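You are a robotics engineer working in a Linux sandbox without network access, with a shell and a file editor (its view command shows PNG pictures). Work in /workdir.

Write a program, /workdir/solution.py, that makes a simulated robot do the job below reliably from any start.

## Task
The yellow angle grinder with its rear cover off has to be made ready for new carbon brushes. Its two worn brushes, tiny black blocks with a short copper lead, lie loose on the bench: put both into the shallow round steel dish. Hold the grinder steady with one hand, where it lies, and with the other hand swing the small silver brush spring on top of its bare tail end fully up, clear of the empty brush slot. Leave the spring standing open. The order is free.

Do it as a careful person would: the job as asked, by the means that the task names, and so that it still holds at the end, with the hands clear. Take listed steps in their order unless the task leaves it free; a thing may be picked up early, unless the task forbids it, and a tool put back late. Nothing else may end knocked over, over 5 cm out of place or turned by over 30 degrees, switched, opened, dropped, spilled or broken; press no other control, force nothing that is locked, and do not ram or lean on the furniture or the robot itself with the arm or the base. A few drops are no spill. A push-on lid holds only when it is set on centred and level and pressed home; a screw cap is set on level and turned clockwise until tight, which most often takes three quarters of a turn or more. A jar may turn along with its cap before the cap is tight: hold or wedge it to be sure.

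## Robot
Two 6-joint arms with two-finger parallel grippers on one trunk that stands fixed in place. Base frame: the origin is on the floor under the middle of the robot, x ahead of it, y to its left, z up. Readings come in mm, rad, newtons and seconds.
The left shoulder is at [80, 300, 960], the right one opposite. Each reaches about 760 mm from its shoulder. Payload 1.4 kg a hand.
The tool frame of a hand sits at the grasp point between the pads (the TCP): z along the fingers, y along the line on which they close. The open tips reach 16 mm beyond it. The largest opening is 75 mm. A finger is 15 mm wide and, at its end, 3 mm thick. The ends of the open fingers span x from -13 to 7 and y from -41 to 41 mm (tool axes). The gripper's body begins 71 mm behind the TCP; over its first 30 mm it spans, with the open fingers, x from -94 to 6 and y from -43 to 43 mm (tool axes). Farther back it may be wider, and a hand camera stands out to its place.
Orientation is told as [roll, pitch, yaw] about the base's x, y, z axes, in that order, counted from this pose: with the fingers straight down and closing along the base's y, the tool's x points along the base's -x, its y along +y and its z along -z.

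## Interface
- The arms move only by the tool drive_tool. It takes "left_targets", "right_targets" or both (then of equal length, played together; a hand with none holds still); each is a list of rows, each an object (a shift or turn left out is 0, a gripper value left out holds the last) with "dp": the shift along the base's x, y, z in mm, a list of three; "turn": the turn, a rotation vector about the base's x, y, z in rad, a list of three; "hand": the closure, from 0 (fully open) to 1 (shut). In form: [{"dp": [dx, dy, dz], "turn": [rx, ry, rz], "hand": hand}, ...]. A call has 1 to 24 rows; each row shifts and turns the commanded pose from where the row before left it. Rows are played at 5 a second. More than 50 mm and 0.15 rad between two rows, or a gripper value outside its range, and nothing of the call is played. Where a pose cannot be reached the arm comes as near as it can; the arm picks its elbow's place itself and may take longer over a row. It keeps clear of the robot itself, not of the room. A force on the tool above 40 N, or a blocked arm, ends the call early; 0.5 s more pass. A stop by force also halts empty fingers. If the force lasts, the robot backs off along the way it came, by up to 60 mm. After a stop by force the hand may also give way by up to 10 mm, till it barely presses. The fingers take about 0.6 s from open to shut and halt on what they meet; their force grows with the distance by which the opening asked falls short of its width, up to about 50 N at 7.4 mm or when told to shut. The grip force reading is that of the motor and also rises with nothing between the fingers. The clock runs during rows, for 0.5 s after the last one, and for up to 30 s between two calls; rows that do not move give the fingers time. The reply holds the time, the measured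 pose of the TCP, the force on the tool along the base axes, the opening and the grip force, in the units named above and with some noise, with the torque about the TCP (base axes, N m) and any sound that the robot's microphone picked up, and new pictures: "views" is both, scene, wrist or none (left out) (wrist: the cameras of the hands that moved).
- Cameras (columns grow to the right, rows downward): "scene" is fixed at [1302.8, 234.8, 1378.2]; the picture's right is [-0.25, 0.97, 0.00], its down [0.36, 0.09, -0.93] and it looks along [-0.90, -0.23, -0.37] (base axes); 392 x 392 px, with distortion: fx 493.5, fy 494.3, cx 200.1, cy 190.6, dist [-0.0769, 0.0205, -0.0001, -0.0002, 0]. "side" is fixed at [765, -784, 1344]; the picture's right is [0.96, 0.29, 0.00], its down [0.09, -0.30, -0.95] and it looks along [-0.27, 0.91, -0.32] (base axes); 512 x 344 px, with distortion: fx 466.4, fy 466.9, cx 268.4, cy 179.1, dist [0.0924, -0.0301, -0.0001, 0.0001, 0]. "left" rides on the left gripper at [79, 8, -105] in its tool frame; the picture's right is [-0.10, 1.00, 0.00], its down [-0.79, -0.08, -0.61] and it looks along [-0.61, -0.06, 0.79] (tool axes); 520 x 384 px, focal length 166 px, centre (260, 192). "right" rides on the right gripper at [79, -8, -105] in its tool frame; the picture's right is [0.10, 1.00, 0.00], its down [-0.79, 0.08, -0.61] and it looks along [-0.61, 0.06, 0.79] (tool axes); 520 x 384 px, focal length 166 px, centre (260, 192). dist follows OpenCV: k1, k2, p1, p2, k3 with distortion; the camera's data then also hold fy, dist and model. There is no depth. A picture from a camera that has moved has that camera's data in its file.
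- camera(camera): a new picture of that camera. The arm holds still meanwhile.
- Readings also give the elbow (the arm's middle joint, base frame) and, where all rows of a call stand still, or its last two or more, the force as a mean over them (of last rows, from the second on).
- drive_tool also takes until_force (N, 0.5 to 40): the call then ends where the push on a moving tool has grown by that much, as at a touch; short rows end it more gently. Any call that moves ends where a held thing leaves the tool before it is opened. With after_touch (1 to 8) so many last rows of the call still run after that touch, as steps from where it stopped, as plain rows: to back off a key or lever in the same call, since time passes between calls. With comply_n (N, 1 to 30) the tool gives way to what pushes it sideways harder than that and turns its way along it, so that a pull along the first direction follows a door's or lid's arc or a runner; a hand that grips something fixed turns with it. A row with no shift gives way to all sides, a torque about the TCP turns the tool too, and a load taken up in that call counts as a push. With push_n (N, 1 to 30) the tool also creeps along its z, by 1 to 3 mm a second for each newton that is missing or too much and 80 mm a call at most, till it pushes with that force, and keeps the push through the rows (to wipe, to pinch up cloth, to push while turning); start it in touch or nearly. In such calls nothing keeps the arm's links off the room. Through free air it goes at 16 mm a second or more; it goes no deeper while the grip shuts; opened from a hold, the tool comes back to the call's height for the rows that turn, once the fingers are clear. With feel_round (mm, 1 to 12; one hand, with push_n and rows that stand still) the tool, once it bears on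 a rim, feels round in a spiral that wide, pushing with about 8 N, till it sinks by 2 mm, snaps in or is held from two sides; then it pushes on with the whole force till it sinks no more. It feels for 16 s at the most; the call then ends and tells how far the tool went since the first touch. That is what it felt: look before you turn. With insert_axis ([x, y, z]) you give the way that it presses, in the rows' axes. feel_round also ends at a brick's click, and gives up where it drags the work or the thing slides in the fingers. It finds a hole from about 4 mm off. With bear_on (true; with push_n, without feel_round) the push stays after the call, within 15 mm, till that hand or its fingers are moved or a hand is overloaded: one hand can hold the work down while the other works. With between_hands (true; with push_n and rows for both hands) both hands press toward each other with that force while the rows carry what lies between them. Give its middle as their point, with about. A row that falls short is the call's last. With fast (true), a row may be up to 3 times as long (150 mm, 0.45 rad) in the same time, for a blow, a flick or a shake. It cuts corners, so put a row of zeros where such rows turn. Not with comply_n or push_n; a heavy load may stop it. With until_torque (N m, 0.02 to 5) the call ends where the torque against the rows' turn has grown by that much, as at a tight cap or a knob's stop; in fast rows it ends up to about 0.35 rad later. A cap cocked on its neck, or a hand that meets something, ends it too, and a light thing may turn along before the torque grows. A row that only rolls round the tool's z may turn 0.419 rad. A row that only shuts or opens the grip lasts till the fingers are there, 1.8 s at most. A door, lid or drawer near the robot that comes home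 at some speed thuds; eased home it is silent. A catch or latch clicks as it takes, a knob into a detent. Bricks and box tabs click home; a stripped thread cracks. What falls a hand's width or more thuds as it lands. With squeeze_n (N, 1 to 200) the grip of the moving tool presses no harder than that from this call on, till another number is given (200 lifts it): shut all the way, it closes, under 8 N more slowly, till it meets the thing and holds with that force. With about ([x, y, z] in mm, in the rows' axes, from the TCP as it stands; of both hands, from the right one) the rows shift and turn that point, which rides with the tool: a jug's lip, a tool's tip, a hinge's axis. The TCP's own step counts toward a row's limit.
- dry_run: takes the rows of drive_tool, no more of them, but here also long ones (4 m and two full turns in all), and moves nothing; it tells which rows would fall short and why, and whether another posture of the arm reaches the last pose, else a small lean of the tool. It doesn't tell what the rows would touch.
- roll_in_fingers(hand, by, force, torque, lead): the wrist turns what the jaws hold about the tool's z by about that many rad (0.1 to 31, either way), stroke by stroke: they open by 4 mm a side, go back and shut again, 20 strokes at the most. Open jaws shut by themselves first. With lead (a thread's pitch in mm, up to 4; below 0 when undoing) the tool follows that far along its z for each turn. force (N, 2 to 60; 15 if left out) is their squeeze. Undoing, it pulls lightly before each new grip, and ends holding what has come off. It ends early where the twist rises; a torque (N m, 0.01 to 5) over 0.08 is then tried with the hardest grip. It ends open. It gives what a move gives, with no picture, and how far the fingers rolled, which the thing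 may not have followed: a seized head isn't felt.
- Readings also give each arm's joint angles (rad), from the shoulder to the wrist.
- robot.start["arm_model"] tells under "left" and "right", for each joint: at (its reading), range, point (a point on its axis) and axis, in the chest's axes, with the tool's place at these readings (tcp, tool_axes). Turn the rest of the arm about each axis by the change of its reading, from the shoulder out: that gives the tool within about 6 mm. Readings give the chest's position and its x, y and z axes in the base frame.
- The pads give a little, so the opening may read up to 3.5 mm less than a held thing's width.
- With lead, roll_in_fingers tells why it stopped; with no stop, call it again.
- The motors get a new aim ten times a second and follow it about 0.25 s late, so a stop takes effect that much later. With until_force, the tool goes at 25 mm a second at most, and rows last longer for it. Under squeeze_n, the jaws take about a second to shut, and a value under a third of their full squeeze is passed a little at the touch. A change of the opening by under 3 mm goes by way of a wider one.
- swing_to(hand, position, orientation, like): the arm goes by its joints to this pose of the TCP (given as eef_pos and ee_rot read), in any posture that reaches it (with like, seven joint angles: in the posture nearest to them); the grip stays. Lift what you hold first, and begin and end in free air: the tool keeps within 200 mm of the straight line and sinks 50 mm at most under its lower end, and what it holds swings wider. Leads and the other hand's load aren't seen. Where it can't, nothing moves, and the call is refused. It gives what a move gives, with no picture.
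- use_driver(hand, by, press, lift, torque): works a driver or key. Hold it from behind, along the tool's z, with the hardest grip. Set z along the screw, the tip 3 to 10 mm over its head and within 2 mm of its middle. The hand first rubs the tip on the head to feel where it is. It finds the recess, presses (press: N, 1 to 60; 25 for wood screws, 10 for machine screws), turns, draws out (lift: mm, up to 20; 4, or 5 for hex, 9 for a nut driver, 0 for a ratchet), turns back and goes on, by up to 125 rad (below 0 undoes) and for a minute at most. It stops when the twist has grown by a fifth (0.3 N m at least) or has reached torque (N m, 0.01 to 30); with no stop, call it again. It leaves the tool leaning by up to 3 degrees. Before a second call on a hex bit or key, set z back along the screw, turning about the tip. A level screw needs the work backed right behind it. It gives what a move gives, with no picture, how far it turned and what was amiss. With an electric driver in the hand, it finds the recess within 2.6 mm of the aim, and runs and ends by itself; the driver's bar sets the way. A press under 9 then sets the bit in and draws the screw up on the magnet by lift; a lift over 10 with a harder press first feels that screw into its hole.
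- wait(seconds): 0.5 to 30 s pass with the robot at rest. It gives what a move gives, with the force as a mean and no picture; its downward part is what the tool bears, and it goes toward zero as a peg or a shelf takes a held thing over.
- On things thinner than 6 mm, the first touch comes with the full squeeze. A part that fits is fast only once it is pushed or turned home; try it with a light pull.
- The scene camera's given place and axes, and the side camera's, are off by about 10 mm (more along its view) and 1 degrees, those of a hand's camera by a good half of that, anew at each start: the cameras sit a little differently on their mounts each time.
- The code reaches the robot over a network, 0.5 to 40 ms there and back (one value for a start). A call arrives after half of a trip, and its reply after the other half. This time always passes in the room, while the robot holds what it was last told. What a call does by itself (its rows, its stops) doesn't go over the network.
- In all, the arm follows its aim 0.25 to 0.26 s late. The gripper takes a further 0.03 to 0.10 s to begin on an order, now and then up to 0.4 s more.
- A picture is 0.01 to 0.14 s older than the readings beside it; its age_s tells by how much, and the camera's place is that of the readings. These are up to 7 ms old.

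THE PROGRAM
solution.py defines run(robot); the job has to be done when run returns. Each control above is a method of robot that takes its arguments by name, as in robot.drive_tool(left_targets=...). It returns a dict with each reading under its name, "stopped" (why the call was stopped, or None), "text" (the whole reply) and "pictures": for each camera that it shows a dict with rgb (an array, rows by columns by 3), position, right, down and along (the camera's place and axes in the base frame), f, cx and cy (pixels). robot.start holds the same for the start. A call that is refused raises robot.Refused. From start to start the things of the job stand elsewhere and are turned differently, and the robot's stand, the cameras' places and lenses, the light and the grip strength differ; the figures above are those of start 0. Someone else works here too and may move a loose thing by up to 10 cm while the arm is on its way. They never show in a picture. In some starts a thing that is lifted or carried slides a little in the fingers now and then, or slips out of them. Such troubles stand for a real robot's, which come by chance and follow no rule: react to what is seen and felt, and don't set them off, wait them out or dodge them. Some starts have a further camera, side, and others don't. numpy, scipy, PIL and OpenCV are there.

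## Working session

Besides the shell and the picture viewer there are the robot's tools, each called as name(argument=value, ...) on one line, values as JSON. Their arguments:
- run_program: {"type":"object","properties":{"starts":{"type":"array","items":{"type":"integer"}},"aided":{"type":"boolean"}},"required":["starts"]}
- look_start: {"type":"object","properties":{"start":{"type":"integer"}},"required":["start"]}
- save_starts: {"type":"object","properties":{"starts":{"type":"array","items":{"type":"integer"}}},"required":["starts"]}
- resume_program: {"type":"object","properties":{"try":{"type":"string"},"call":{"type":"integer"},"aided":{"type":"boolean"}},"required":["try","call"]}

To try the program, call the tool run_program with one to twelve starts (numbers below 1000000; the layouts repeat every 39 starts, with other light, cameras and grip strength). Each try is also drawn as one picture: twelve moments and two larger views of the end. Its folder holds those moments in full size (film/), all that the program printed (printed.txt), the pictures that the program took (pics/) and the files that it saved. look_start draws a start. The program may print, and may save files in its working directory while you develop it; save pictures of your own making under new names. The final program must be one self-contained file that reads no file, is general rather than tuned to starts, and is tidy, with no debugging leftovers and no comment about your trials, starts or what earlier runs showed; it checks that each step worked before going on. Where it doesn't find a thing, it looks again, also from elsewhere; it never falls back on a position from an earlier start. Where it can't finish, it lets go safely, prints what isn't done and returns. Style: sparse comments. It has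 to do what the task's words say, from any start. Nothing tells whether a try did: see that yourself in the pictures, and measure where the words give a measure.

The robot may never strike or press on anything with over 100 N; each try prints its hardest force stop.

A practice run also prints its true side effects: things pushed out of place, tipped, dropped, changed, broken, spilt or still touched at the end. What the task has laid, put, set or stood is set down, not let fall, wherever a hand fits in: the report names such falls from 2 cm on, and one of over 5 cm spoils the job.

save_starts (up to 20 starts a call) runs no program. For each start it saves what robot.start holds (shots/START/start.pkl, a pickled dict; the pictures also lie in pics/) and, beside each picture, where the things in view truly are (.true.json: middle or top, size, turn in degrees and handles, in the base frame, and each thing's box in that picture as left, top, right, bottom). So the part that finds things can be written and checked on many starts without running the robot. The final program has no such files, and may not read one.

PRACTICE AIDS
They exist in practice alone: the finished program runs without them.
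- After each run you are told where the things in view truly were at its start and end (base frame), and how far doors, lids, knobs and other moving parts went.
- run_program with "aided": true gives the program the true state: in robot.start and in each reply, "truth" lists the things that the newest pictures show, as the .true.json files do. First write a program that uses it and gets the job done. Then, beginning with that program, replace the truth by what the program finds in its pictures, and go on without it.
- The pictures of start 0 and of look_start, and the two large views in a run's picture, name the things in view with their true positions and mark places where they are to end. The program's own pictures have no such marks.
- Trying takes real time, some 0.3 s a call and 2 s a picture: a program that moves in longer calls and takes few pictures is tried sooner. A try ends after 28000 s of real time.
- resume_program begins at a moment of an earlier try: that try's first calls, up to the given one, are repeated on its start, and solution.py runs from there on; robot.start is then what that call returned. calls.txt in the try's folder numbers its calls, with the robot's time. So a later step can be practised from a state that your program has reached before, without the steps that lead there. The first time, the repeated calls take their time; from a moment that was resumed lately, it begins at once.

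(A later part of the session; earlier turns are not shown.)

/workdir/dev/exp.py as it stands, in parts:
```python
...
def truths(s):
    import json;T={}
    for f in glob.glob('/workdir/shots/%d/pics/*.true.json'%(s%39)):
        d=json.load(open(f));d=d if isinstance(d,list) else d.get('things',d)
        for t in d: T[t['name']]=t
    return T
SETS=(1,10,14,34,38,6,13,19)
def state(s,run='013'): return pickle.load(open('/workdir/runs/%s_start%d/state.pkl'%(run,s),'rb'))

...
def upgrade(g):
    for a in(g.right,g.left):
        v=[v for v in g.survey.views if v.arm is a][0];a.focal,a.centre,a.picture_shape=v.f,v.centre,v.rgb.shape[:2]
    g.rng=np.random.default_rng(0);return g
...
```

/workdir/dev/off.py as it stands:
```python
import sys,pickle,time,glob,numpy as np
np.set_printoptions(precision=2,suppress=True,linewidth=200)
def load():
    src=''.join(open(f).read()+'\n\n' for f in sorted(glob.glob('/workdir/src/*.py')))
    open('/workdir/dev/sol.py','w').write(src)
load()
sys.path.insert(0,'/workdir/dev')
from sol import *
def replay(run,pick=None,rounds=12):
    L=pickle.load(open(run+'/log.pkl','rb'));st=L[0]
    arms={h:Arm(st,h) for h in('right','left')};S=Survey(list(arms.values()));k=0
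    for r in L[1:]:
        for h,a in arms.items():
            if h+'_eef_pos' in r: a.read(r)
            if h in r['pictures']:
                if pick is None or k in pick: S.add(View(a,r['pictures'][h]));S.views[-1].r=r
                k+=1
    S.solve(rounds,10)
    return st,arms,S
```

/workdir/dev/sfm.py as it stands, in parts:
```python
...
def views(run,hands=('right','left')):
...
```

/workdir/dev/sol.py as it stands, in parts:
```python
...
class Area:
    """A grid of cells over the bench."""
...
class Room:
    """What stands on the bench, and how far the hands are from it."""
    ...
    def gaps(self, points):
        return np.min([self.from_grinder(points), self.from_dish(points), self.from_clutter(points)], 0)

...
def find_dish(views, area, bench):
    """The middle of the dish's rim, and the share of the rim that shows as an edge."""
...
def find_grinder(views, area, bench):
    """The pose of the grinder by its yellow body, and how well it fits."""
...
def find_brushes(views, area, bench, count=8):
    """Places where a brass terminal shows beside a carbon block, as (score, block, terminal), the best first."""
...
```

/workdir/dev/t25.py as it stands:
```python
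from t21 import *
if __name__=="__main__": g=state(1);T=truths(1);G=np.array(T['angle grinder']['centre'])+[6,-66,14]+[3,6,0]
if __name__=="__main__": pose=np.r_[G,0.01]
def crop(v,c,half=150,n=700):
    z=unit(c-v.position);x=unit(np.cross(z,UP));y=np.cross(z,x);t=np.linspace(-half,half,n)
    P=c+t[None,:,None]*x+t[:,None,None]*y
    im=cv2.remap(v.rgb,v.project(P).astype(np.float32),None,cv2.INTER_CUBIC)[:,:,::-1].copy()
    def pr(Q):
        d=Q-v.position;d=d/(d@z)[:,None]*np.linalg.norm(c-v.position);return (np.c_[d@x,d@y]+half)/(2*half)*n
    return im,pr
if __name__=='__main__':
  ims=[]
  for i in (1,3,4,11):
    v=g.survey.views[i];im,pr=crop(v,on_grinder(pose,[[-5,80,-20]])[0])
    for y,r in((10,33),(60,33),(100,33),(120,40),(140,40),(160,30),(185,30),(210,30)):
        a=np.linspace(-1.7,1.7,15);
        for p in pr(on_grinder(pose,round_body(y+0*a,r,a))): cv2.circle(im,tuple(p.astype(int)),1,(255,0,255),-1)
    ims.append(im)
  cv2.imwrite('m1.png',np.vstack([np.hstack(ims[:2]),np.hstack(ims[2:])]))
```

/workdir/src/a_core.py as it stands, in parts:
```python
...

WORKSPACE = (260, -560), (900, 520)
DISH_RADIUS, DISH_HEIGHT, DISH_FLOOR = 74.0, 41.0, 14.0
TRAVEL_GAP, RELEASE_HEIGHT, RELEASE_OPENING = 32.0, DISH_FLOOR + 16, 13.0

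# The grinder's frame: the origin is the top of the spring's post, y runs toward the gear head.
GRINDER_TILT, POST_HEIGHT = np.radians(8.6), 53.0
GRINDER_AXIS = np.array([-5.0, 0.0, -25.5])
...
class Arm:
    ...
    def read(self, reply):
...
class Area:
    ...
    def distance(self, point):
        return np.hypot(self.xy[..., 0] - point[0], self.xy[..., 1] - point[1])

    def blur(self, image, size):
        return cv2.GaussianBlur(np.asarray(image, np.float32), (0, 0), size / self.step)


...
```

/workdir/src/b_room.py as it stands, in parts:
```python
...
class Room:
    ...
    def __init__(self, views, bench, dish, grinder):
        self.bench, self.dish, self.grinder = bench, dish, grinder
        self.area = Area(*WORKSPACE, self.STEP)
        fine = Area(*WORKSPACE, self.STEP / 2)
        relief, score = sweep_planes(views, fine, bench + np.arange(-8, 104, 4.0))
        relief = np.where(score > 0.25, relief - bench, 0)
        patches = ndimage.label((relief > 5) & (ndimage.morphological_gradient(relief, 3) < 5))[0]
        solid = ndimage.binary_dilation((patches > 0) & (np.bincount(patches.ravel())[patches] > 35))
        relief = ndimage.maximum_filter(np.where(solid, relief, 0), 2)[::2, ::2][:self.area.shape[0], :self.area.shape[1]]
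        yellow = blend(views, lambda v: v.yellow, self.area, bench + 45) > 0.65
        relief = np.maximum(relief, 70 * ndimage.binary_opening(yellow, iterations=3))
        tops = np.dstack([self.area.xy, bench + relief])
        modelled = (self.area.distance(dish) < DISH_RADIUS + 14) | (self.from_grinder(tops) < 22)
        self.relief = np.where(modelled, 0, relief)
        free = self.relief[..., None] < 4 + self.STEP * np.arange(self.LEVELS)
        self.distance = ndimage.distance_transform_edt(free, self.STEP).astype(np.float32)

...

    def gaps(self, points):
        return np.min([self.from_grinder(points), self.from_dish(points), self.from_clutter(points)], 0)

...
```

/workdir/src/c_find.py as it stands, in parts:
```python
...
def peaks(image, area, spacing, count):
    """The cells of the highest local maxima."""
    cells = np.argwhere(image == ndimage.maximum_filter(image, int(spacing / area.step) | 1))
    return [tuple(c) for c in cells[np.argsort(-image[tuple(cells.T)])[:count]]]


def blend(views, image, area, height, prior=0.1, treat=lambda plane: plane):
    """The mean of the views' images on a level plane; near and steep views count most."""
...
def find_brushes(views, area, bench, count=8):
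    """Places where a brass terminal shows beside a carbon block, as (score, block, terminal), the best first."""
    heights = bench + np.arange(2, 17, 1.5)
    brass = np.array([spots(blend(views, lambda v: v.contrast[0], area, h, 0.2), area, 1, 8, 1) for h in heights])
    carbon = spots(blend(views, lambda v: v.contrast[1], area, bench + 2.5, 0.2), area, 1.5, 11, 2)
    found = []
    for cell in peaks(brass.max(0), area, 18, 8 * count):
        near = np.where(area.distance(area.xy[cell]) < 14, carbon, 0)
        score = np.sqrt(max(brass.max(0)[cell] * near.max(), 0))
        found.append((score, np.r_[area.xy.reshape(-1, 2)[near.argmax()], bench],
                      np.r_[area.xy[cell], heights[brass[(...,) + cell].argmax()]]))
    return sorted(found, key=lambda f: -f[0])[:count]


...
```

View /workdir/dev/m1.png

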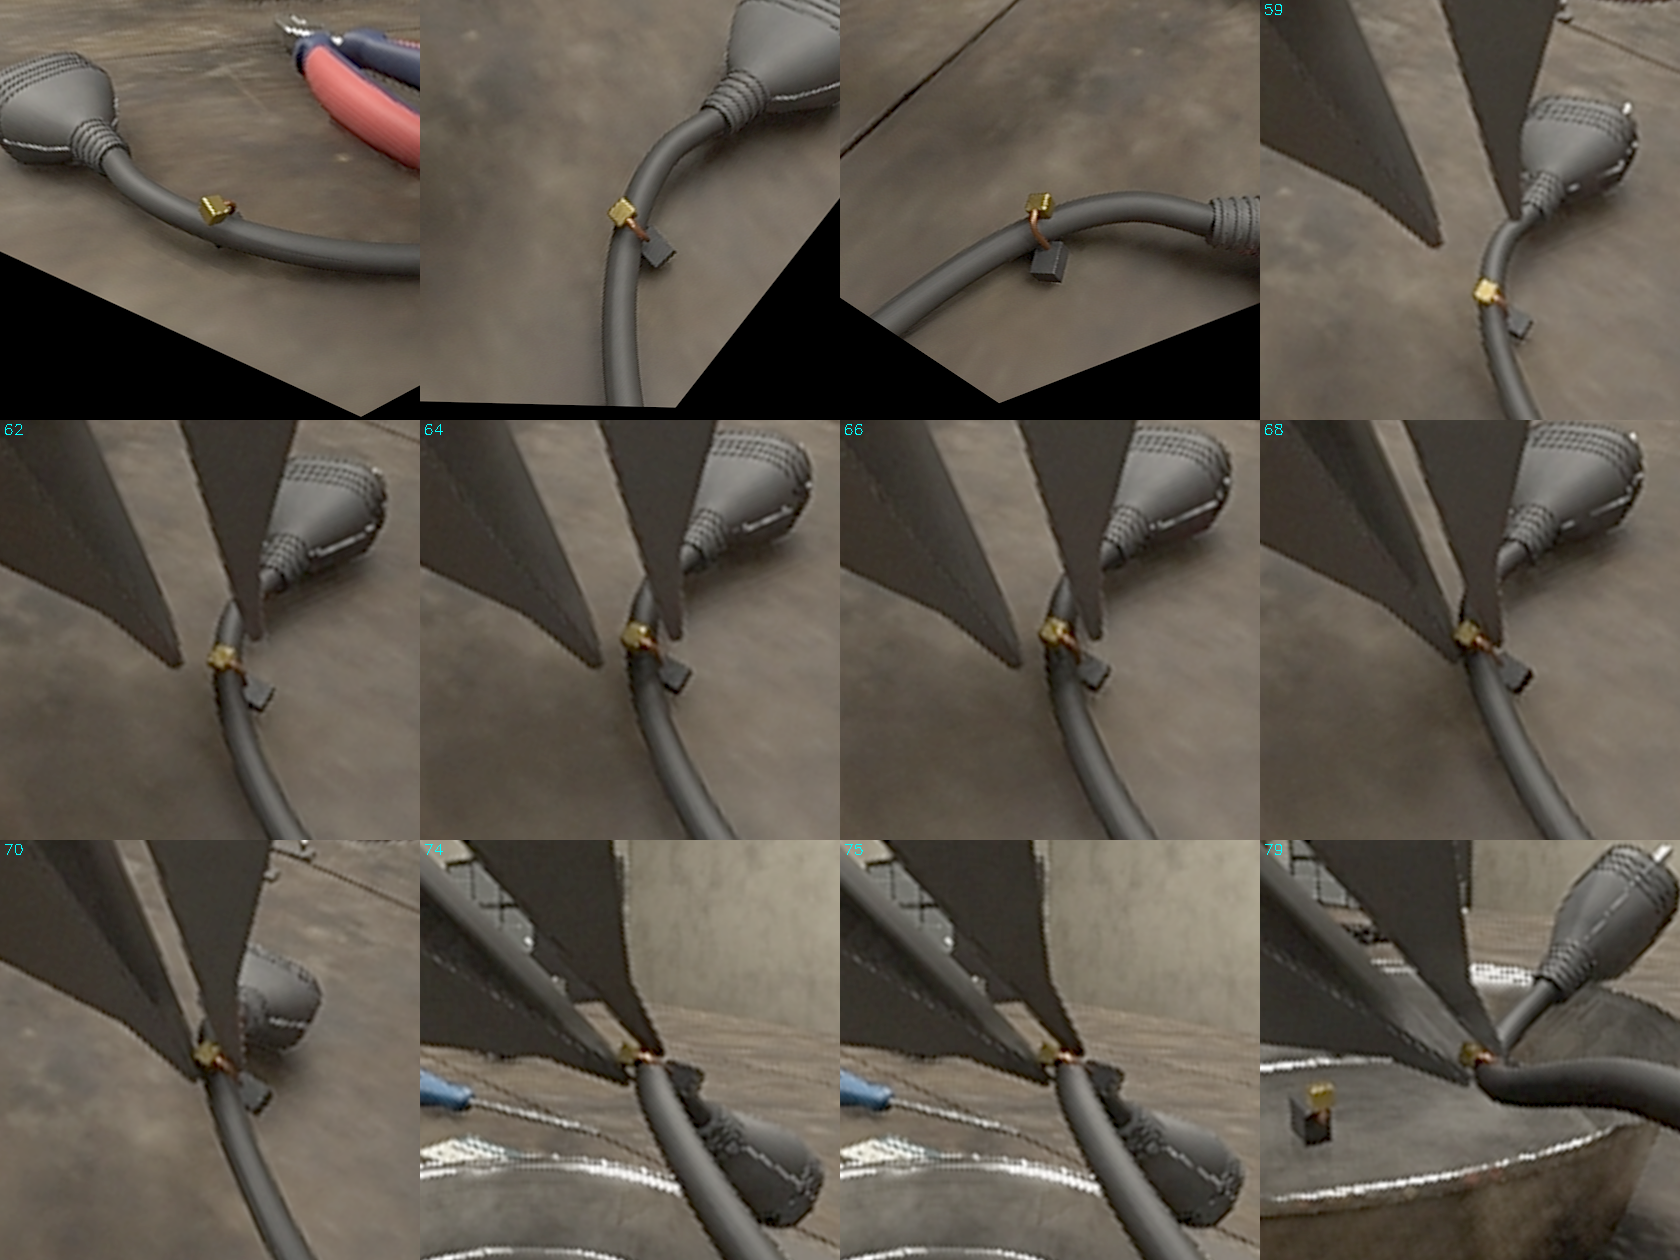

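```bash
cd /workdir/dev; cat > t50.py <<'E'
from exp import *
for s in range(39):
    T=truths(s);G=np.array(T['angle grinder']['centre']);w=T.get('worn carbon brush');d=T.get('steel parts dish')
    if not w: print(s,'-');continue
    c=np.array(w['centre']);u=G+[119,-258,0]
    print(s,G[:2].astype(int),(c-G)[:2].astype(int),int(c[2]),w.get('tilt'),'r%d'%np.hypot(c[0]-60,c[1]+300),'dish %d'%np.hypot(*(c-d['centre'])[:2]),'rd%d'%np.hypot(d['centre'][0]-60,d['centre'][1]+300),'used %d'%np.hypot(*(c-u)[:2]),end=' | ' if s%2==0 else '\n')
E
python t50.py; cat > t51.py <<'E'
from exp import *
from t25 import crop
rows=[]
for run in('024_start6','025_start38','026_start14','024_start12'):
    g=pickle.load(open('/workdir/runs/%s/state2.pkl'%run,'rb'));c=np.r_[g.room.dish[:2],g.bench+14]
    rows.append(np.hstack([crop(v,c,80,340)[0] for v in g.close['dish']][:3]))
cv2.imwrite('m1.png',np.vstack(rows))
E
python t51.py
```

```text
0 [531 132] [  86 -301] 927 0 r572 dish 196 rd711 used 54 | 1 [531 132] [ 129 -207] 927 0 r640 dish 105 rd689 used 51
2 [531 132] [  97 -201] 927 0 r613 dish 129 rd709 used 61 | 3 [431 132] [ 147 -271] 927 0 r542 dish 172 rd611 used 30
4 [531 132] [  80 -306] 927 0 r565 dish 211 rd689 used 61 | 5 [531 132] [  72 -267] 927 0 r567 dish 148 rd680 used 47
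6 [531  82] [ 126 -318] 927 0 r600 dish 234 rd682 used 60 | 7 [531  82] [  66 -214] 927 0 r562 dish 136 rd676 used 68
8 [531 132] [ 110 -298] 927 0 r596 dish 203 rd698 used 41 | 9 [531  32] [ 120 -217] 927 0 r602 dish 115 rd647 used 41
10 [381 182] [ 165 -232] 927 0 r546 dish 123 rd603 used 52 | 11 [531 132] [ 134 -225] 927 0 r639 dish 123 rd689 used 36
12 [381 182] [ 149 -321] 929 23 r496 dish 229 rd619 used 69 | 13 [581 182] [ 128 -223] 927 0 r698 dish 121 rd757 used 36
14 [581 182] [ 206 -232] 927 0 r768 dish 135 rd755 used 90 | 15 [531 132] [ 178 -239] 927 0 r677 dish 142 rd704 used 61
16 [531 132] [ 102 -294] 927 0 r589 dish 216 rd710 used 39 | 17 [531 132] [  78 -265] 927 0 r573 dish 172 rd689 used 41
18 [531 132] [  75 -256] 927 0 r573 dish 170 rd701 used 44 | 19 [531 132] [  71 -311] 927 0 r555 dish 180 rd674 used 71
20 [531 132] [ 111 -316] 927 0 r593 dish 235 rd706 used 58 | 21 [581 132] [ 209 -201] 927 0 r765 dish 124 rd733 used 106
22 [531 132] [ 138 -306] 927 0 r621 dish 228 rd700 used 51 | 23 [531 132] [  92 -295] 927 0 r579 dish 206 rd709 used 45
24 [531 132] [  74 -303] 927 0 r560 dish 171 rd673 used 63 | 25 [531 132] [ 137 -296] 927 0 r623 dish 225 rd708 used 42
26 [531  32] [ 118 -236] 927 0 r596 dish 134 rd647 used 22 | 27 [531 132] [ 106 -330] 927 0 r585 dish 246 rd703 used 73
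28 [531  82] [ 164 -214] 927 0 r656 dish 115 rd666 used 62 | 29 [531 132] [ 196 -220] 927 0 r699 dish 141 rd712 used 85
30 [531  32] [ 145 -205] 927 0 r628 dish 103 rd647 used 59 | 31 [531 132] [  67 -334] 927 0 r546 dish 246 rd700 used 92
32 [531  82] [ 152 -277] 927 0 r631 dish 175 rd666 used 38 | 33 [531 132] [ 156 -279] 927 0 r645 dish 178 rd689 used 42
34 [531  32] [ 192 -238] 927 0 r669 dish 155 rd654 used 75 | 35 [531 132] [  78 -250] 927 0 r578 dish 174 rd706 used 41
36 [531  82] [ 117 -225] 927 0 r608 dish 137 rd688 used 33 | 37 [531 132] [ 101 -340] 927 0 r579 dish 260 rd720 used 83
38 [531 132] [ 205 -174] 927 0 r723 dish 114 rd710 used 120 | 
```

View /workdir/dev/m1.png

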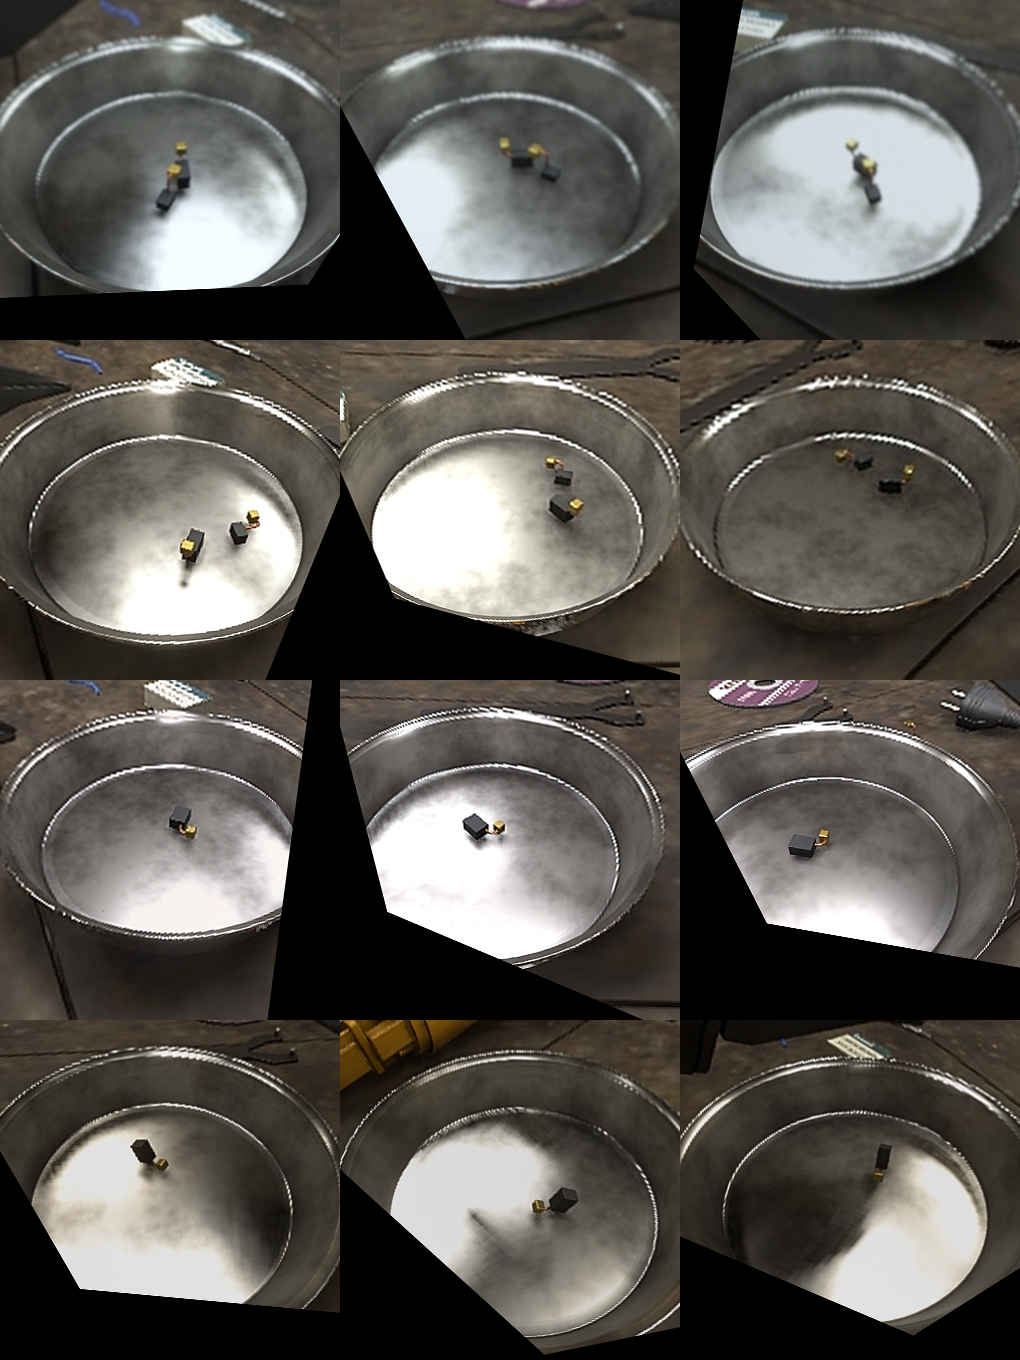

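```bash
cd /workdir/dev; cat > t52.py <<'E'
from exp import *
S=[(s,'013') for s in SETS]+[(s,'024') for s in(6,12,14,38)]
def firstviews(g):
    return [v for v in g.survey.views][:15]
if __name__=='__main__':
 for s,run in S:
    g=state(s,run);T=truths(s)
    if run=='013': upgrade(g)
    W=firstviews(g)
    for v in W:
        for k in('yellow','contrast','foreign'): v.__dict__.pop(k,None)
    t=time.time()
    dish,sd=find_dish(W,Area(*WORKSPACE,2),g.bench);gr,sg=find_grinder(W,Area(*WORKSPACE,5),g.bench)
    g.room=room=Room(W,g.bench,dish,gr);t1=time.time()-t
    off=dish-T['steel parts dish']['centre'];G=np.array(T['angle grinder']['centre'])
    B=[G+[119,-258,0]+off,np.array(T['worn carbon brush']['centre'])+off]
    t=time.time();R=[v for v in W if v.arm is g.right]
    C=find_brushes(R,Area((300,-560),(900,150),1.25),g.bench,12)
    print(s,run,len(W),'dish %.2f gr %.2f'%(sd,sg),'t %.0f %.0f'%(t1,time.time()-t),end=': ')
    for sc,b,te in C:
        hit=min(np.hypot(*(te-x)[:2]) for x in B)<22
        p=np.r_[te[:2],g.bench+12][None]
        if room.gaps(p)[0]<6 and not hit: continue
        print(('*%.2f'%sc) if hit else '%.2f(%d,%d)'%(sc,*(te-G-off)[:2]),end=' ')
    print()
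E
python t52.py
```

```text
1 013 15 dish 0.74 gr 0.54 t 7 3: *0.52 *0.44 0.24(-105,-148) 0.17(-114,-66) 0.15(7,-478) 0.14(282,-199) 
10 013 15 dish 0.82 gr 0.44 t 7 3: *0.49 *0.44 0.21(1,-255) 0.21(283,-198) 0.21(19,-275) 0.21(22,-355) 
14 013 15 dish 0.69 gr 0.46 t 7 3: *0.46 *0.36 0.19(-195,-386) 0.18(-136,-87) 0.17(-179,-381) 0.17(-192,-332) 0.17(-206,-250) 0.15(-106,-167) 0.14(-147,-109) 
34 013 15 dish 0.71 gr 0.57 t 7 3: *0.45 *0.41 0.27(-110,93) 0.19(-50,-421) 0.19(-109,-56) 0.14(-46,-159) 
38 013 15 dish 0.71 gr 0.53 t 7 3: *0.47 *0.28 0.20(-185,-186) 0.19(-126,-122) 0.17(-162,-196) 0.17(-155,-347) 
6 013 15 dish 0.66 gr 0.54 t 7 3: *0.41 0.41(-8,-471) 0.35(12,-464) *0.32 0.30(-30,-454) 0.25(-104,-105) 0.22(25,-464) 0.17(-158,-154) 0.15(-140,-147) 0.14(-108,-29) 
13 013 15 dish 0.58 gr 0.45 t 7 2: *0.37 *0.29 0.15(-187,-253) 0.14(-115,-180) 0.13(-142,-184) 0.12(-140,-82) 0.11(-190,-368) 0.11(-174,-467) 0.11(-138,-145) 
19 013 15 dish 0.72 gr 0.52 t 7 2: *0.46 0.27(-106,-142) *0.22 0.17(-115,-68) 0.17(-145,-207) 
6 024 15 dish 0.66 gr 0.54 t 6 2: *0.42 0.41(-8,-469) *0.35 0.34(12,-462) 0.31(-30,-452) 0.25(-105,-103) 0.25(23,-445) 0.16(-158,-152) 0.14(-141,-145) 0.13(-109,-27) 
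12 024 15 dish 0.76 gr 0.45 t 6 2: *0.45 *0.37 0.21(288,-194) 0.20(11,-300) 0.19(316,-190) 
14 024 15 dish 0.70 gr 0.43 t 7 2: *0.47 *0.36 0.19(-196,-381) 0.18(-137,-89) 0.17(-201,-252) 0.17(-177,-381) 0.16(-192,-332) 0.15(-132,-194) 0.15(-186,-315) 0.14(-106,-167) 
38 024 15 dish 0.68 gr 0.54 t 7 2: *0.48 *0.30 0.20(-126,-122) 0.19(-185,-186) 0.17(-164,-195) 0.17(-121,-71) 0.16(-155,-347) 
```

```bash
cd /workdir; cat runs/020_start1/solution.py; for s in 1 10 13; do head -c 1200 runs/020_start$s/printed.txt; echo; done; cat runs/021_start13/solution.py; cat runs/021_start13/printed.txt | cut -c1-400; cat runs/024_start14/solution.py | head -30
```

```text
import sys,os;sys.path.insert(0,'/workdir/dev')
from exp import *
import sol
def run(robot):
    rec=Rec(robot)
    def TR():
        rec.camera(camera='right');return spring(rec)
    sol.TRUTH=TR
    g=Rig(rec);first(g);g.bench,sl=calibrate(g.survey);furnish(g);a=g.right
    def tail(n):
        W=g.inspect(a,on_grinder(g.room.grinder,[[-4,-8,0]])[0],n,(60,200),25,bias=np.array([0,-.4,.3]));return W
    g.tail=tail(3);g.room.grinder,sc=fit_tail(g.tail,g.room.grinder);print(g.room.grinder,sc,[v.support for v in g.tail],spring_angle(g.tail,g.room.grinder));G=g.room.grinder
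    g.travel(a,a.inverse(G[:3]+[-60,-120,110],attitude(.6,.7))[0])
    hold_grinder(g,g.left);g.room.grinder=G
    print('call',len(rec.log)-1);dump(g)
    push_spring(g,a,0,0,0)
    g.tail2=tail(2);an,c=spring_angle(g.tail2,fit_tail(g.tail2,g.room.grinder,2)[0]);print(np.degrees(an),c,spring(rec))
    rec.save();dump(g,'state2.pkl')
dish [668.    36.   959.88] 0.7034091962597653 grinder [542.58  72.93 973.6    0.02] 0.5465917041872236
[540.64  71.68 973.46   0.02] 0.9362286612483436 [45, 48, 165] (np.float64(0.12217304763960307), np.float32(0.30639657))
body [545.71  74.67 973.19   0.08] 0.5520939601045044 [159, 204, 190]
hold 0.4 -0.20999999999999963 0.12188932191004875 24.740263537671893
0.4257752409728161
[-0.29  2.98  1.88] [2.4 1.7 1.6]
1.006540402050228
[ 1.82  1.05 -0.38] [1.4 0.3 2.1] 55.5 17.1 None
call 63
push 0.2 0.5000000000000001 1.0 57.18558242754587
sight [-0.86  0.28  0.    0.  ] 0.9272875423827963
touch [-2.24 19.87  6.  ] [5.  3.7 5.3]
start 0.4211957540458845 0.6985723122898878 [ -9.88 -10.39   0.58]
-9.9,-10.4,0.6:0.0 -9.1,-9.3,1.0:0.0 -9.1,-9.2,0.8:0.0 -9.0,-9.3,1.1:0.0 -8.8,-9.4,0.8:0.0 -6.9,-9.0,1.4:0.0 -6.4,-9.0,1.4:0.0 -5.0,-9.0,0.9:2.6 -4.9,-9.1,0.9:2.6 -4.7,-9.1,0.8:2.7 -4.6,-9.1,0.8:2.8 -3.2,-10.9,0.8:9.1 -2.4,-10.9,0.8:14.2 1.6,-10.6,1.4:37.6 3.9,-9.3,2.5:52.7 4.8,-9.2,2.8:59.6 5.5,-9.3,1.0:69.3 6.1,-9.6,0.8:80.0 8.2,-10.9,1.1:80.0 79.0 0.600578 80.0

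dish [522.    86.   961.56] 0.832926993455294 grinder [376.12 128.67 974.47   0.06] 0.45892422973423197
[374.12 124.9  974.87   0.06] 0.8539989369032787 [62, 15, 53] (np.float64(0.15707963267948966), np.float32(0.6344745))
body [374.26 128.35 973.97   0.04] 0.5527268189082905 [196, 209, 100]
hold 0.4 -0.02999999999999947 0.0993053618696842 24.939472021334865
0.6955359062830463
[-0.35  3.47 -2.05] [4.1 2.  0.5]
1.7910446662749266
[-0.65 -0.4  -1.59] [-0.9  0.8 -1. ] 54.4 17.3 None
call 56
push 0.39999999999999997 0.20000000000000004 1.0 67.09860469019105
sight [-0.57  0.96  0.    0.  ] 0.8723335290551127
touch [-6.11 15.26  7.7 ] [3.5 1.8 6.1]
start 0.028137063113085725 0.7718223206454615 [-8.92 -9.92 -0.63]
-8.9,-9.9,-0.6:0.0 -8.2,-10.8,-0.6:0.0 -7.5,-10.1,-0.4:0.0 -7.0,-10.5,-0.3:0.0 -4.6,-10.1,0.7:1.4 -4.5,-10.1,0.6:1.4 -4.3,-10.3,0.6:1.6 -4.0,-10.3,-0.6:3.0 -4.0,-10.4,-0.7:3.1 -3.4,-10.3,-0.5:5.9 -3.4,-10.3,-0.6:6.1 -1.6,-11.0,-0.7:16.2 -0.9,-11.6,-0.5:21.8 3.1,-10.6,0.2:48.8 6.8,-8.2,1.6:80.0 7.9,-8.4,1.5:80.0 78.0 0.88357735 80.0

dish [716.    80.   962.58] 0.5617718822874718 grinder [585.27 118.05 978.61  -0.02] 0.4423549748111368
[590.64 120.14 973.53  -0.02] 0.9258975545292206 [103, 111, 54] (np.float64(0.10471975511965978), np.float32(0.3701477))
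body [589.03 120.2  974.95   0.01] 0.5375170216184585 [137, 153, 126]
hold 0.4 -0.3899999999999998 0.10159771207766632 24.24655241295325
1.3725897003729148
[-0.66  3.21  7.67] [ 0.3 -0.1  1.5]
1.2492722867431703
[-3.13  0.56 -1.82] [-6.3 -0.9 -0.5] 58.4 17.1 None
call 62
push 0.2 0.8000000000000002 1.0 48.745395950546
sight [ 0.05 -2.65  0.    0.  ] 0.8946604988820099
touch [-0.74 21.32  5.74] [4.6 3.1 2.9]
start 0.7542985272593323 0.982776999603601 [-10.16 -10.48   0.59]
-10.2,-10.5,0.6:0.0 -9.9,-10.6,0.5:0.0 -10.0,-10.5,0.6:0.0 -9.6,-10.6,0.6:0.0 -8.9,-10.7,0.5:0.0 -7.6,-10.7,0.6:0.0 -6.3,-10.4,0.5:0.0 -6.2,-10.5,0.7:0.0 -4.4,-9.7,1.2:0.0 -4.2,-9.9,1.1:0.0 -1.6,-9.7,1.3:0.0 -1.5,-9.7,1.1:0.0 -1.4,-9.7,1.1:0.0 0.3,-9.7,1.5:0.0 0.9,-9.7,1.5:0.0 7.2,-6.0,7.8:0.0 9.4,-8.6,5.5:0.9 19.0 0.10677305 0.3

import sys,os;sys.path.insert(0,'/workdir/dev')
from exp import *
import sol,re
def run(robot):
    rec=Rec(robot)
    def TR():
        rec.camera(camera='right');return spring(rec)
    sol.TRUTH=TR
    s=re.search(r'start(\d+)',os.getcwd()).group(1)
    g=undump('/workdir/runs/020_start%s/state.pkl'%s,rec)
    open_spring(g,g.right,0)
    rec.save();dump(g,'state2.pkl')
push 0.2 0.8000000000000002 1.0 48.745395950546
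sight [-0.27 -2.74  0.    0.  ] 0.9070287926117011
start 3.2439670597483365 1.7972793719814728
-9.7,-10.2,1.5:0.0 -9.0,-9.5,3.6:0.0 -9.0,-9.5,3.5:0.0 -7.1,-7.8,5.1:0.0 -7.4,-8.2,3.7:0.0 -6.4,-9.2,3.8:0.0 -6.4,-9.2,3.6:0.0 -4.8,-9.1,4.6:0.0 -4.7,-9.1,4.5:0.2 -4.7,-9.2,4.4:0.3 -3.8,-9.4,4.3:4.2 -2.3,-9.5,4.5:6.5 -2.3,-9.5,4.4:6.7 -2.1,-9.6,4.4:7.1 0.0,-9.8,2.5:30.8 1.3,-11.0,-0.4:34.9 1.4,-10.8,-0.3:35.6 1.5,-10.9,-0.0:35.7 1.4,-10.6,1.5:36.7 1.8,-10.0,3.7:37.4 2.0,-9.9,3.4:37.5 3.7,-8.4,4.5:
push 0.2 0.8000000000000002 1.0 48.745395950546
sight [ 0.7  -1.78  0.    0.  ] 0.8891677010742493
start 2.6439670597483365 0.8138418413310938
1.1,-9.6,2.0:65.0 1.9,-8.2,4.1:65.1 2.1,-8.4,4.4:65.1 2.3,-10.1,1.4:65.1 2.3,-10.1,1.5:65.1 4.6,-7.5,5.6:65.1 4.6,-7.4,5.2:65.1 4.5,-7.8,4.5:65.2 3.9,-8.6,2.3:65.2 4.0,-8.7,1.8:65.2 5.2,-8.5,2.2:68.6 5.9,-8.0,1.8:80.0 6.8,-7.7,2.8:80.0 8.6,-7.2,3.9:80.0 watch [-0.48  2.55 -1.17  0.  ] 0.9575956990045779 (np.float64(1.4486232791552935), np.float32(0.48888668)) 80.0
import sys,os;sys.path.insert(0,'/workdir/dev')
from exp import *
import sol,re
def run(robot):
    rec=Rec(robot)
    s=re.search(r'start(\d+)',os.getcwd()).group(1)
    g=Rig(rec);first(g);g.bench,sl=calibrate(g.survey);furnish(g);a=g.right;print('call',len(rec.log)-1);dump(g)
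    T=truths(int(s));off=g.room.dish-T['steel parts dish']['centre'];off[2]=g.bench-920;taken=[];g.close={}
    try:
      for n in('used','worn'):
        def TR():
            r=rec.camera(camera='right');t=thing(r,n+' carbon brush');return t and '%d,%d,%d/%d/%d'%(*t['centre'],t['yaw'],t['tilt'])
        sol.TRUTH=TR
        c=T[n+' carbon brush']['centre']+off;W=g.close[n]=g.inspect(a,c,3,(80,260),30)
        sc,b,te=find_brushes(W,Area(c-30,c+30,.5),g.bench,3)[0];print('==',n,sc,b,te-b,TR());c=te
        if pick_brush(g,a,b,te): place_brush(g,a,taken)
    except Failure as e: print(e)
    g.close['dish']=g.inspect(a,np.r_[g.room.dish[:2],g.bench+5],3,(120,300),60,steepness=.8)
    rec.save();dump(g,'state2.pkl')
```

```bash
cd /workdir/dev; cat > t53.py <<'E'
from exp import *
for run in('024_start6','025_start38','024_start38','026_start14','024_start14','024_start12','027_start12'):
    g=pickle.load(open('/workdir/runs/%s/state2.pkl'%run,'rb'));c=np.r_[g.room.dish[:2],g.bench+14];W=g.close['dish']
    for v in W:
        for k in('yellow','contrast','foreign'): v.__dict__.pop(k,None)
    d,f=find_dish(W,Area(c-130,c+130,2),g.bench)
    print(run,d-g.room.dish,'%.2f'%f,[(round(float(s),2),int(np.hypot(*(t-d)[:2])),t[2]-c[2]) for s,b,t in find_brushes(W,Area(c-75,c+75,.75),c[2],5)],end=' ')
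    for n in('used','worn'):
        d,f=find_dish(g.close[n],Area(c-130,c+130,2),g.bench);print(d-g.room.dish,'%.2f'%f,end=' ')
    print()
E
python t53.py | sed 's/np.float64//g'
```

```text
024_start6 [0. 2. 2.] 0.85 [(0.45, 13, (12.5)), (0.41, 5, (12.5)), (0.15, 59, (2.0)), (0.14, 69, (8.0)), (0.11, 66, (2.0))] [ 0. -4.  2.] 0.50 [106. -96.  -4.] 0.15 
025_start38 [ 0.  0. -2.] 0.78 [(0.47, 30, (11.0)), (0.44, 38, (2.0)), (0.14, 44, (14.0)), (0.13, 72, (14.0)), (0.12, 44, (11.0))] [-4. -2.  0.] 0.36 [-2.  2. -4.] 0.43 
024_start38 [-6.  2. -4.] 0.66 [(0.47, 13, (3.5)), (0.17, 55, (2.0)), (0.13, 55, (2.0)), (0.12, 72, (2.0)), (0.1, 67, (14.0))] [-2.  0. -2.] 0.32 [-4.  0. -4.] 0.45 
026_start14 [ 8. 12. -4.] 0.73 [(0.48, 8, (2.0)), (0.17, 52, (3.5)), (0.13, 49, (5.0)), (0.13, 53, (2.0)), (0.13, 69, (3.5))] [ 0.  2. -2.] 0.59 [  20. -102.    4.] 0.12 
024_start14 [0. 0. 0.] 0.68 [(0.27, 32, (9.5)), (0.14, 52, (6.5)), (0.12, 67, (6.5)), (0.12, 67, (6.5)), (0.12, 63, (8.0))] [ 0.  0. -2.] 0.56 Traceback (most recent call last):
  File "/workdir/dev/t53.py", line 9, in <module>
    d,f=find_dish(g.close[n],Area(c-130,c+130,2),g.bench);print(d-g.room.dish,'%.2f'%f,end=' ')
                  ~~~~~~~^^^
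KeyError: 'worn'
```

```bash
cd /workdir; cp -r src dev/src_v1; git_ok=1; python - <<'E'
import re
def sub(f,a,b,n=1):
    s=open(f).read();assert a in s,(f,a);open(f,'w').write(s.replace(a,b,n))
sub('src/a_core.py','''WORKSPACE = (260, -560), (900, 520)
''','''WORKSPACE = (260, -560), (900, 520)
# First looks of the right hand, mirrored for the left: bearing, reach and height; swing, lean and roll.
LOOKS = [(0.3, 350, 1120, -0.7, 1.3, -1.0), (0.1, 470, 1100, 0.6, 0.6, -1.2), (0.1, 510, 1110, 0.3, 0.6, -1.5),
         (0.0, 660, 1120, 0.5, 1.3, -1.1), (0.5, 540, 1110, -0.2, 0.8, -1.5), (0.45, 500, 1100, 0.0, 0.7, 0.0),
         (0.4, 510, 1120, -0.6, 0.7, 1.3), (0.7, 510, 1120, -0.3, 1.2, 1.5), (0.0, 380, 1110, 0.6, 0.7, 1.5)]
''')
sub('src/b_room.py','''        relief = np.where(score > 0.25, relief - bench, 0)
''','''        self.bare = fine.blur((score > 0.25) & (np.abs(relief - bench) < 5), 20)[::2, ::2]
        relief = np.where(score > 0.25, relief - bench, 0)
''')
sub('src/b_room.py','''    def gaps(self, points):''','''    def on_bench(self, point):
        return ndimage.map_coordinates(self.bare, np.c_[(point[:2] - self.area.corner) / self.STEP], order=0)[0] > 0.15

    def gaps(self, points):''')
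sub('src/c_find.py','''    found = []
    for cell in peaks(brass.max(0), area, 18, 8 * count):
        near = np.where(area.distance(area.xy[cell]) < 14, carbon, 0)
        score = np.sqrt(max(brass.max(0)[cell] * near.max(), 0))
''','''    alone = (1.1 - 1.5 * area.blur(blend(views, lambda v: v.yellow, area, bench + 10), 12)).clip(0.2, 1)
    found = []
    for cell in peaks(brass.max(0), area, 18, 8 * count):
        near = np.where(area.distance(area.xy[cell]) < 14, carbon, 0)
        score = np.sqrt(max(brass.max(0)[cell] * near.max(), 0)) * alone[cell]
''')
E
cd dev; cat > t52.py <<'E'
from exp import *
S=[(s,'013') for s in SETS]+[(s,'024') for s in(12,)]
if __name__=='__main__':
 ims=[]
 for s,run in S:
    g=state(s,run);T=truths(s)
    if run=='013': upgrade(g)
    W=g.survey.views[:15]
    for v in W:
        for k in('yellow','contrast','foreign'): v.__dict__.pop(k,None)
    dish,sd=find_dish(W,Area(*WORKSPACE,2),g.bench);gr,sg=find_grinder(W,Area(*WORKSPACE,5),g.bench)
    g.room=room=Room(W,g.bench,dish,gr)
    ims.append(np.dstack([room.bare*255,(room.bare>.15)*100,room.relief*3]).clip(0,255).astype(np.uint8))
    off=dish-T['steel parts dish']['centre'];G=np.array(T['angle grinder']['centre'])
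    B=[G+[119,-258,0]+off,np.array(T['worn carbon brush']['centre'])+off]
    print(s,end=': ')
    for arm,A in((g.right,Area((260,-560),(900,100),1.25)),(g.left,Area((260,-100),(900,520),1.25))):
      C=find_brushes([v for v in W if v.arm is arm],A,g.bench,12)
      for sc,b,te in C:
        hit=min(np.hypot(*(te-x)[:2]) for x in B)<22
        sc*=(1 if room.gaps(np.r_[te[:2],g.bench+12][None])[0]>4 else .6)*(1 if room.on_bench(te) else .4)
        if sc>.12 or hit:print(('*%.2f'%sc) if hit else '%.2f(%d,%d)'%(sc,*(te-G-off)[:2]),end=' ')
      print('|',end=' ')
    print()
 cv2.imwrite('m1.png',np.vstack([np.hstack(ims[k:k+3]) for k in(0,3,6)]))
E
python t52.py
```

```text
1: *0.52 *0.44 0.14(282,-199) | 0.18(164,187) 0.14(144,204) *0.18 0.17(141,165) | 
10: *0.49 *0.44 0.21(283,-198) 0.17(313,-194) | 0.12(162,188) 0.31(138,165) *0.29 *0.28 | 
14: *0.46 *0.36 0.13(201,-499) | *0.23 0.22(172,183) *0.20 0.19(154,202) 0.17(-46,-161) 0.13(-46,-147) | 
34: *0.45 *0.41 0.14(-46,-159) 0.14(276,-206) 0.13(-110,-305) | 0.24(177,184) 0.21(163,204) 0.13(169,229) | 
38: *0.47 *0.28 0.15(307,-201) 0.15(277,-205) | 0.17(173,185) 0.14(156,202) | 
6: *0.41 *0.19 | 0.27(172,184) 0.24(158,204) | 
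13: *0.37 *0.29 | 0.20(169,186) *0.20 *0.18 0.13(146,203) | 
19: *0.46 *0.22 0.12(285,-421) | 0.17(167,183) 0.13(150,203) 0.13(143,165) | 
12: *0.45 *0.37 0.21(288,-194) 0.19(316,-190) | 0.29(135,164) *0.20 | 
```

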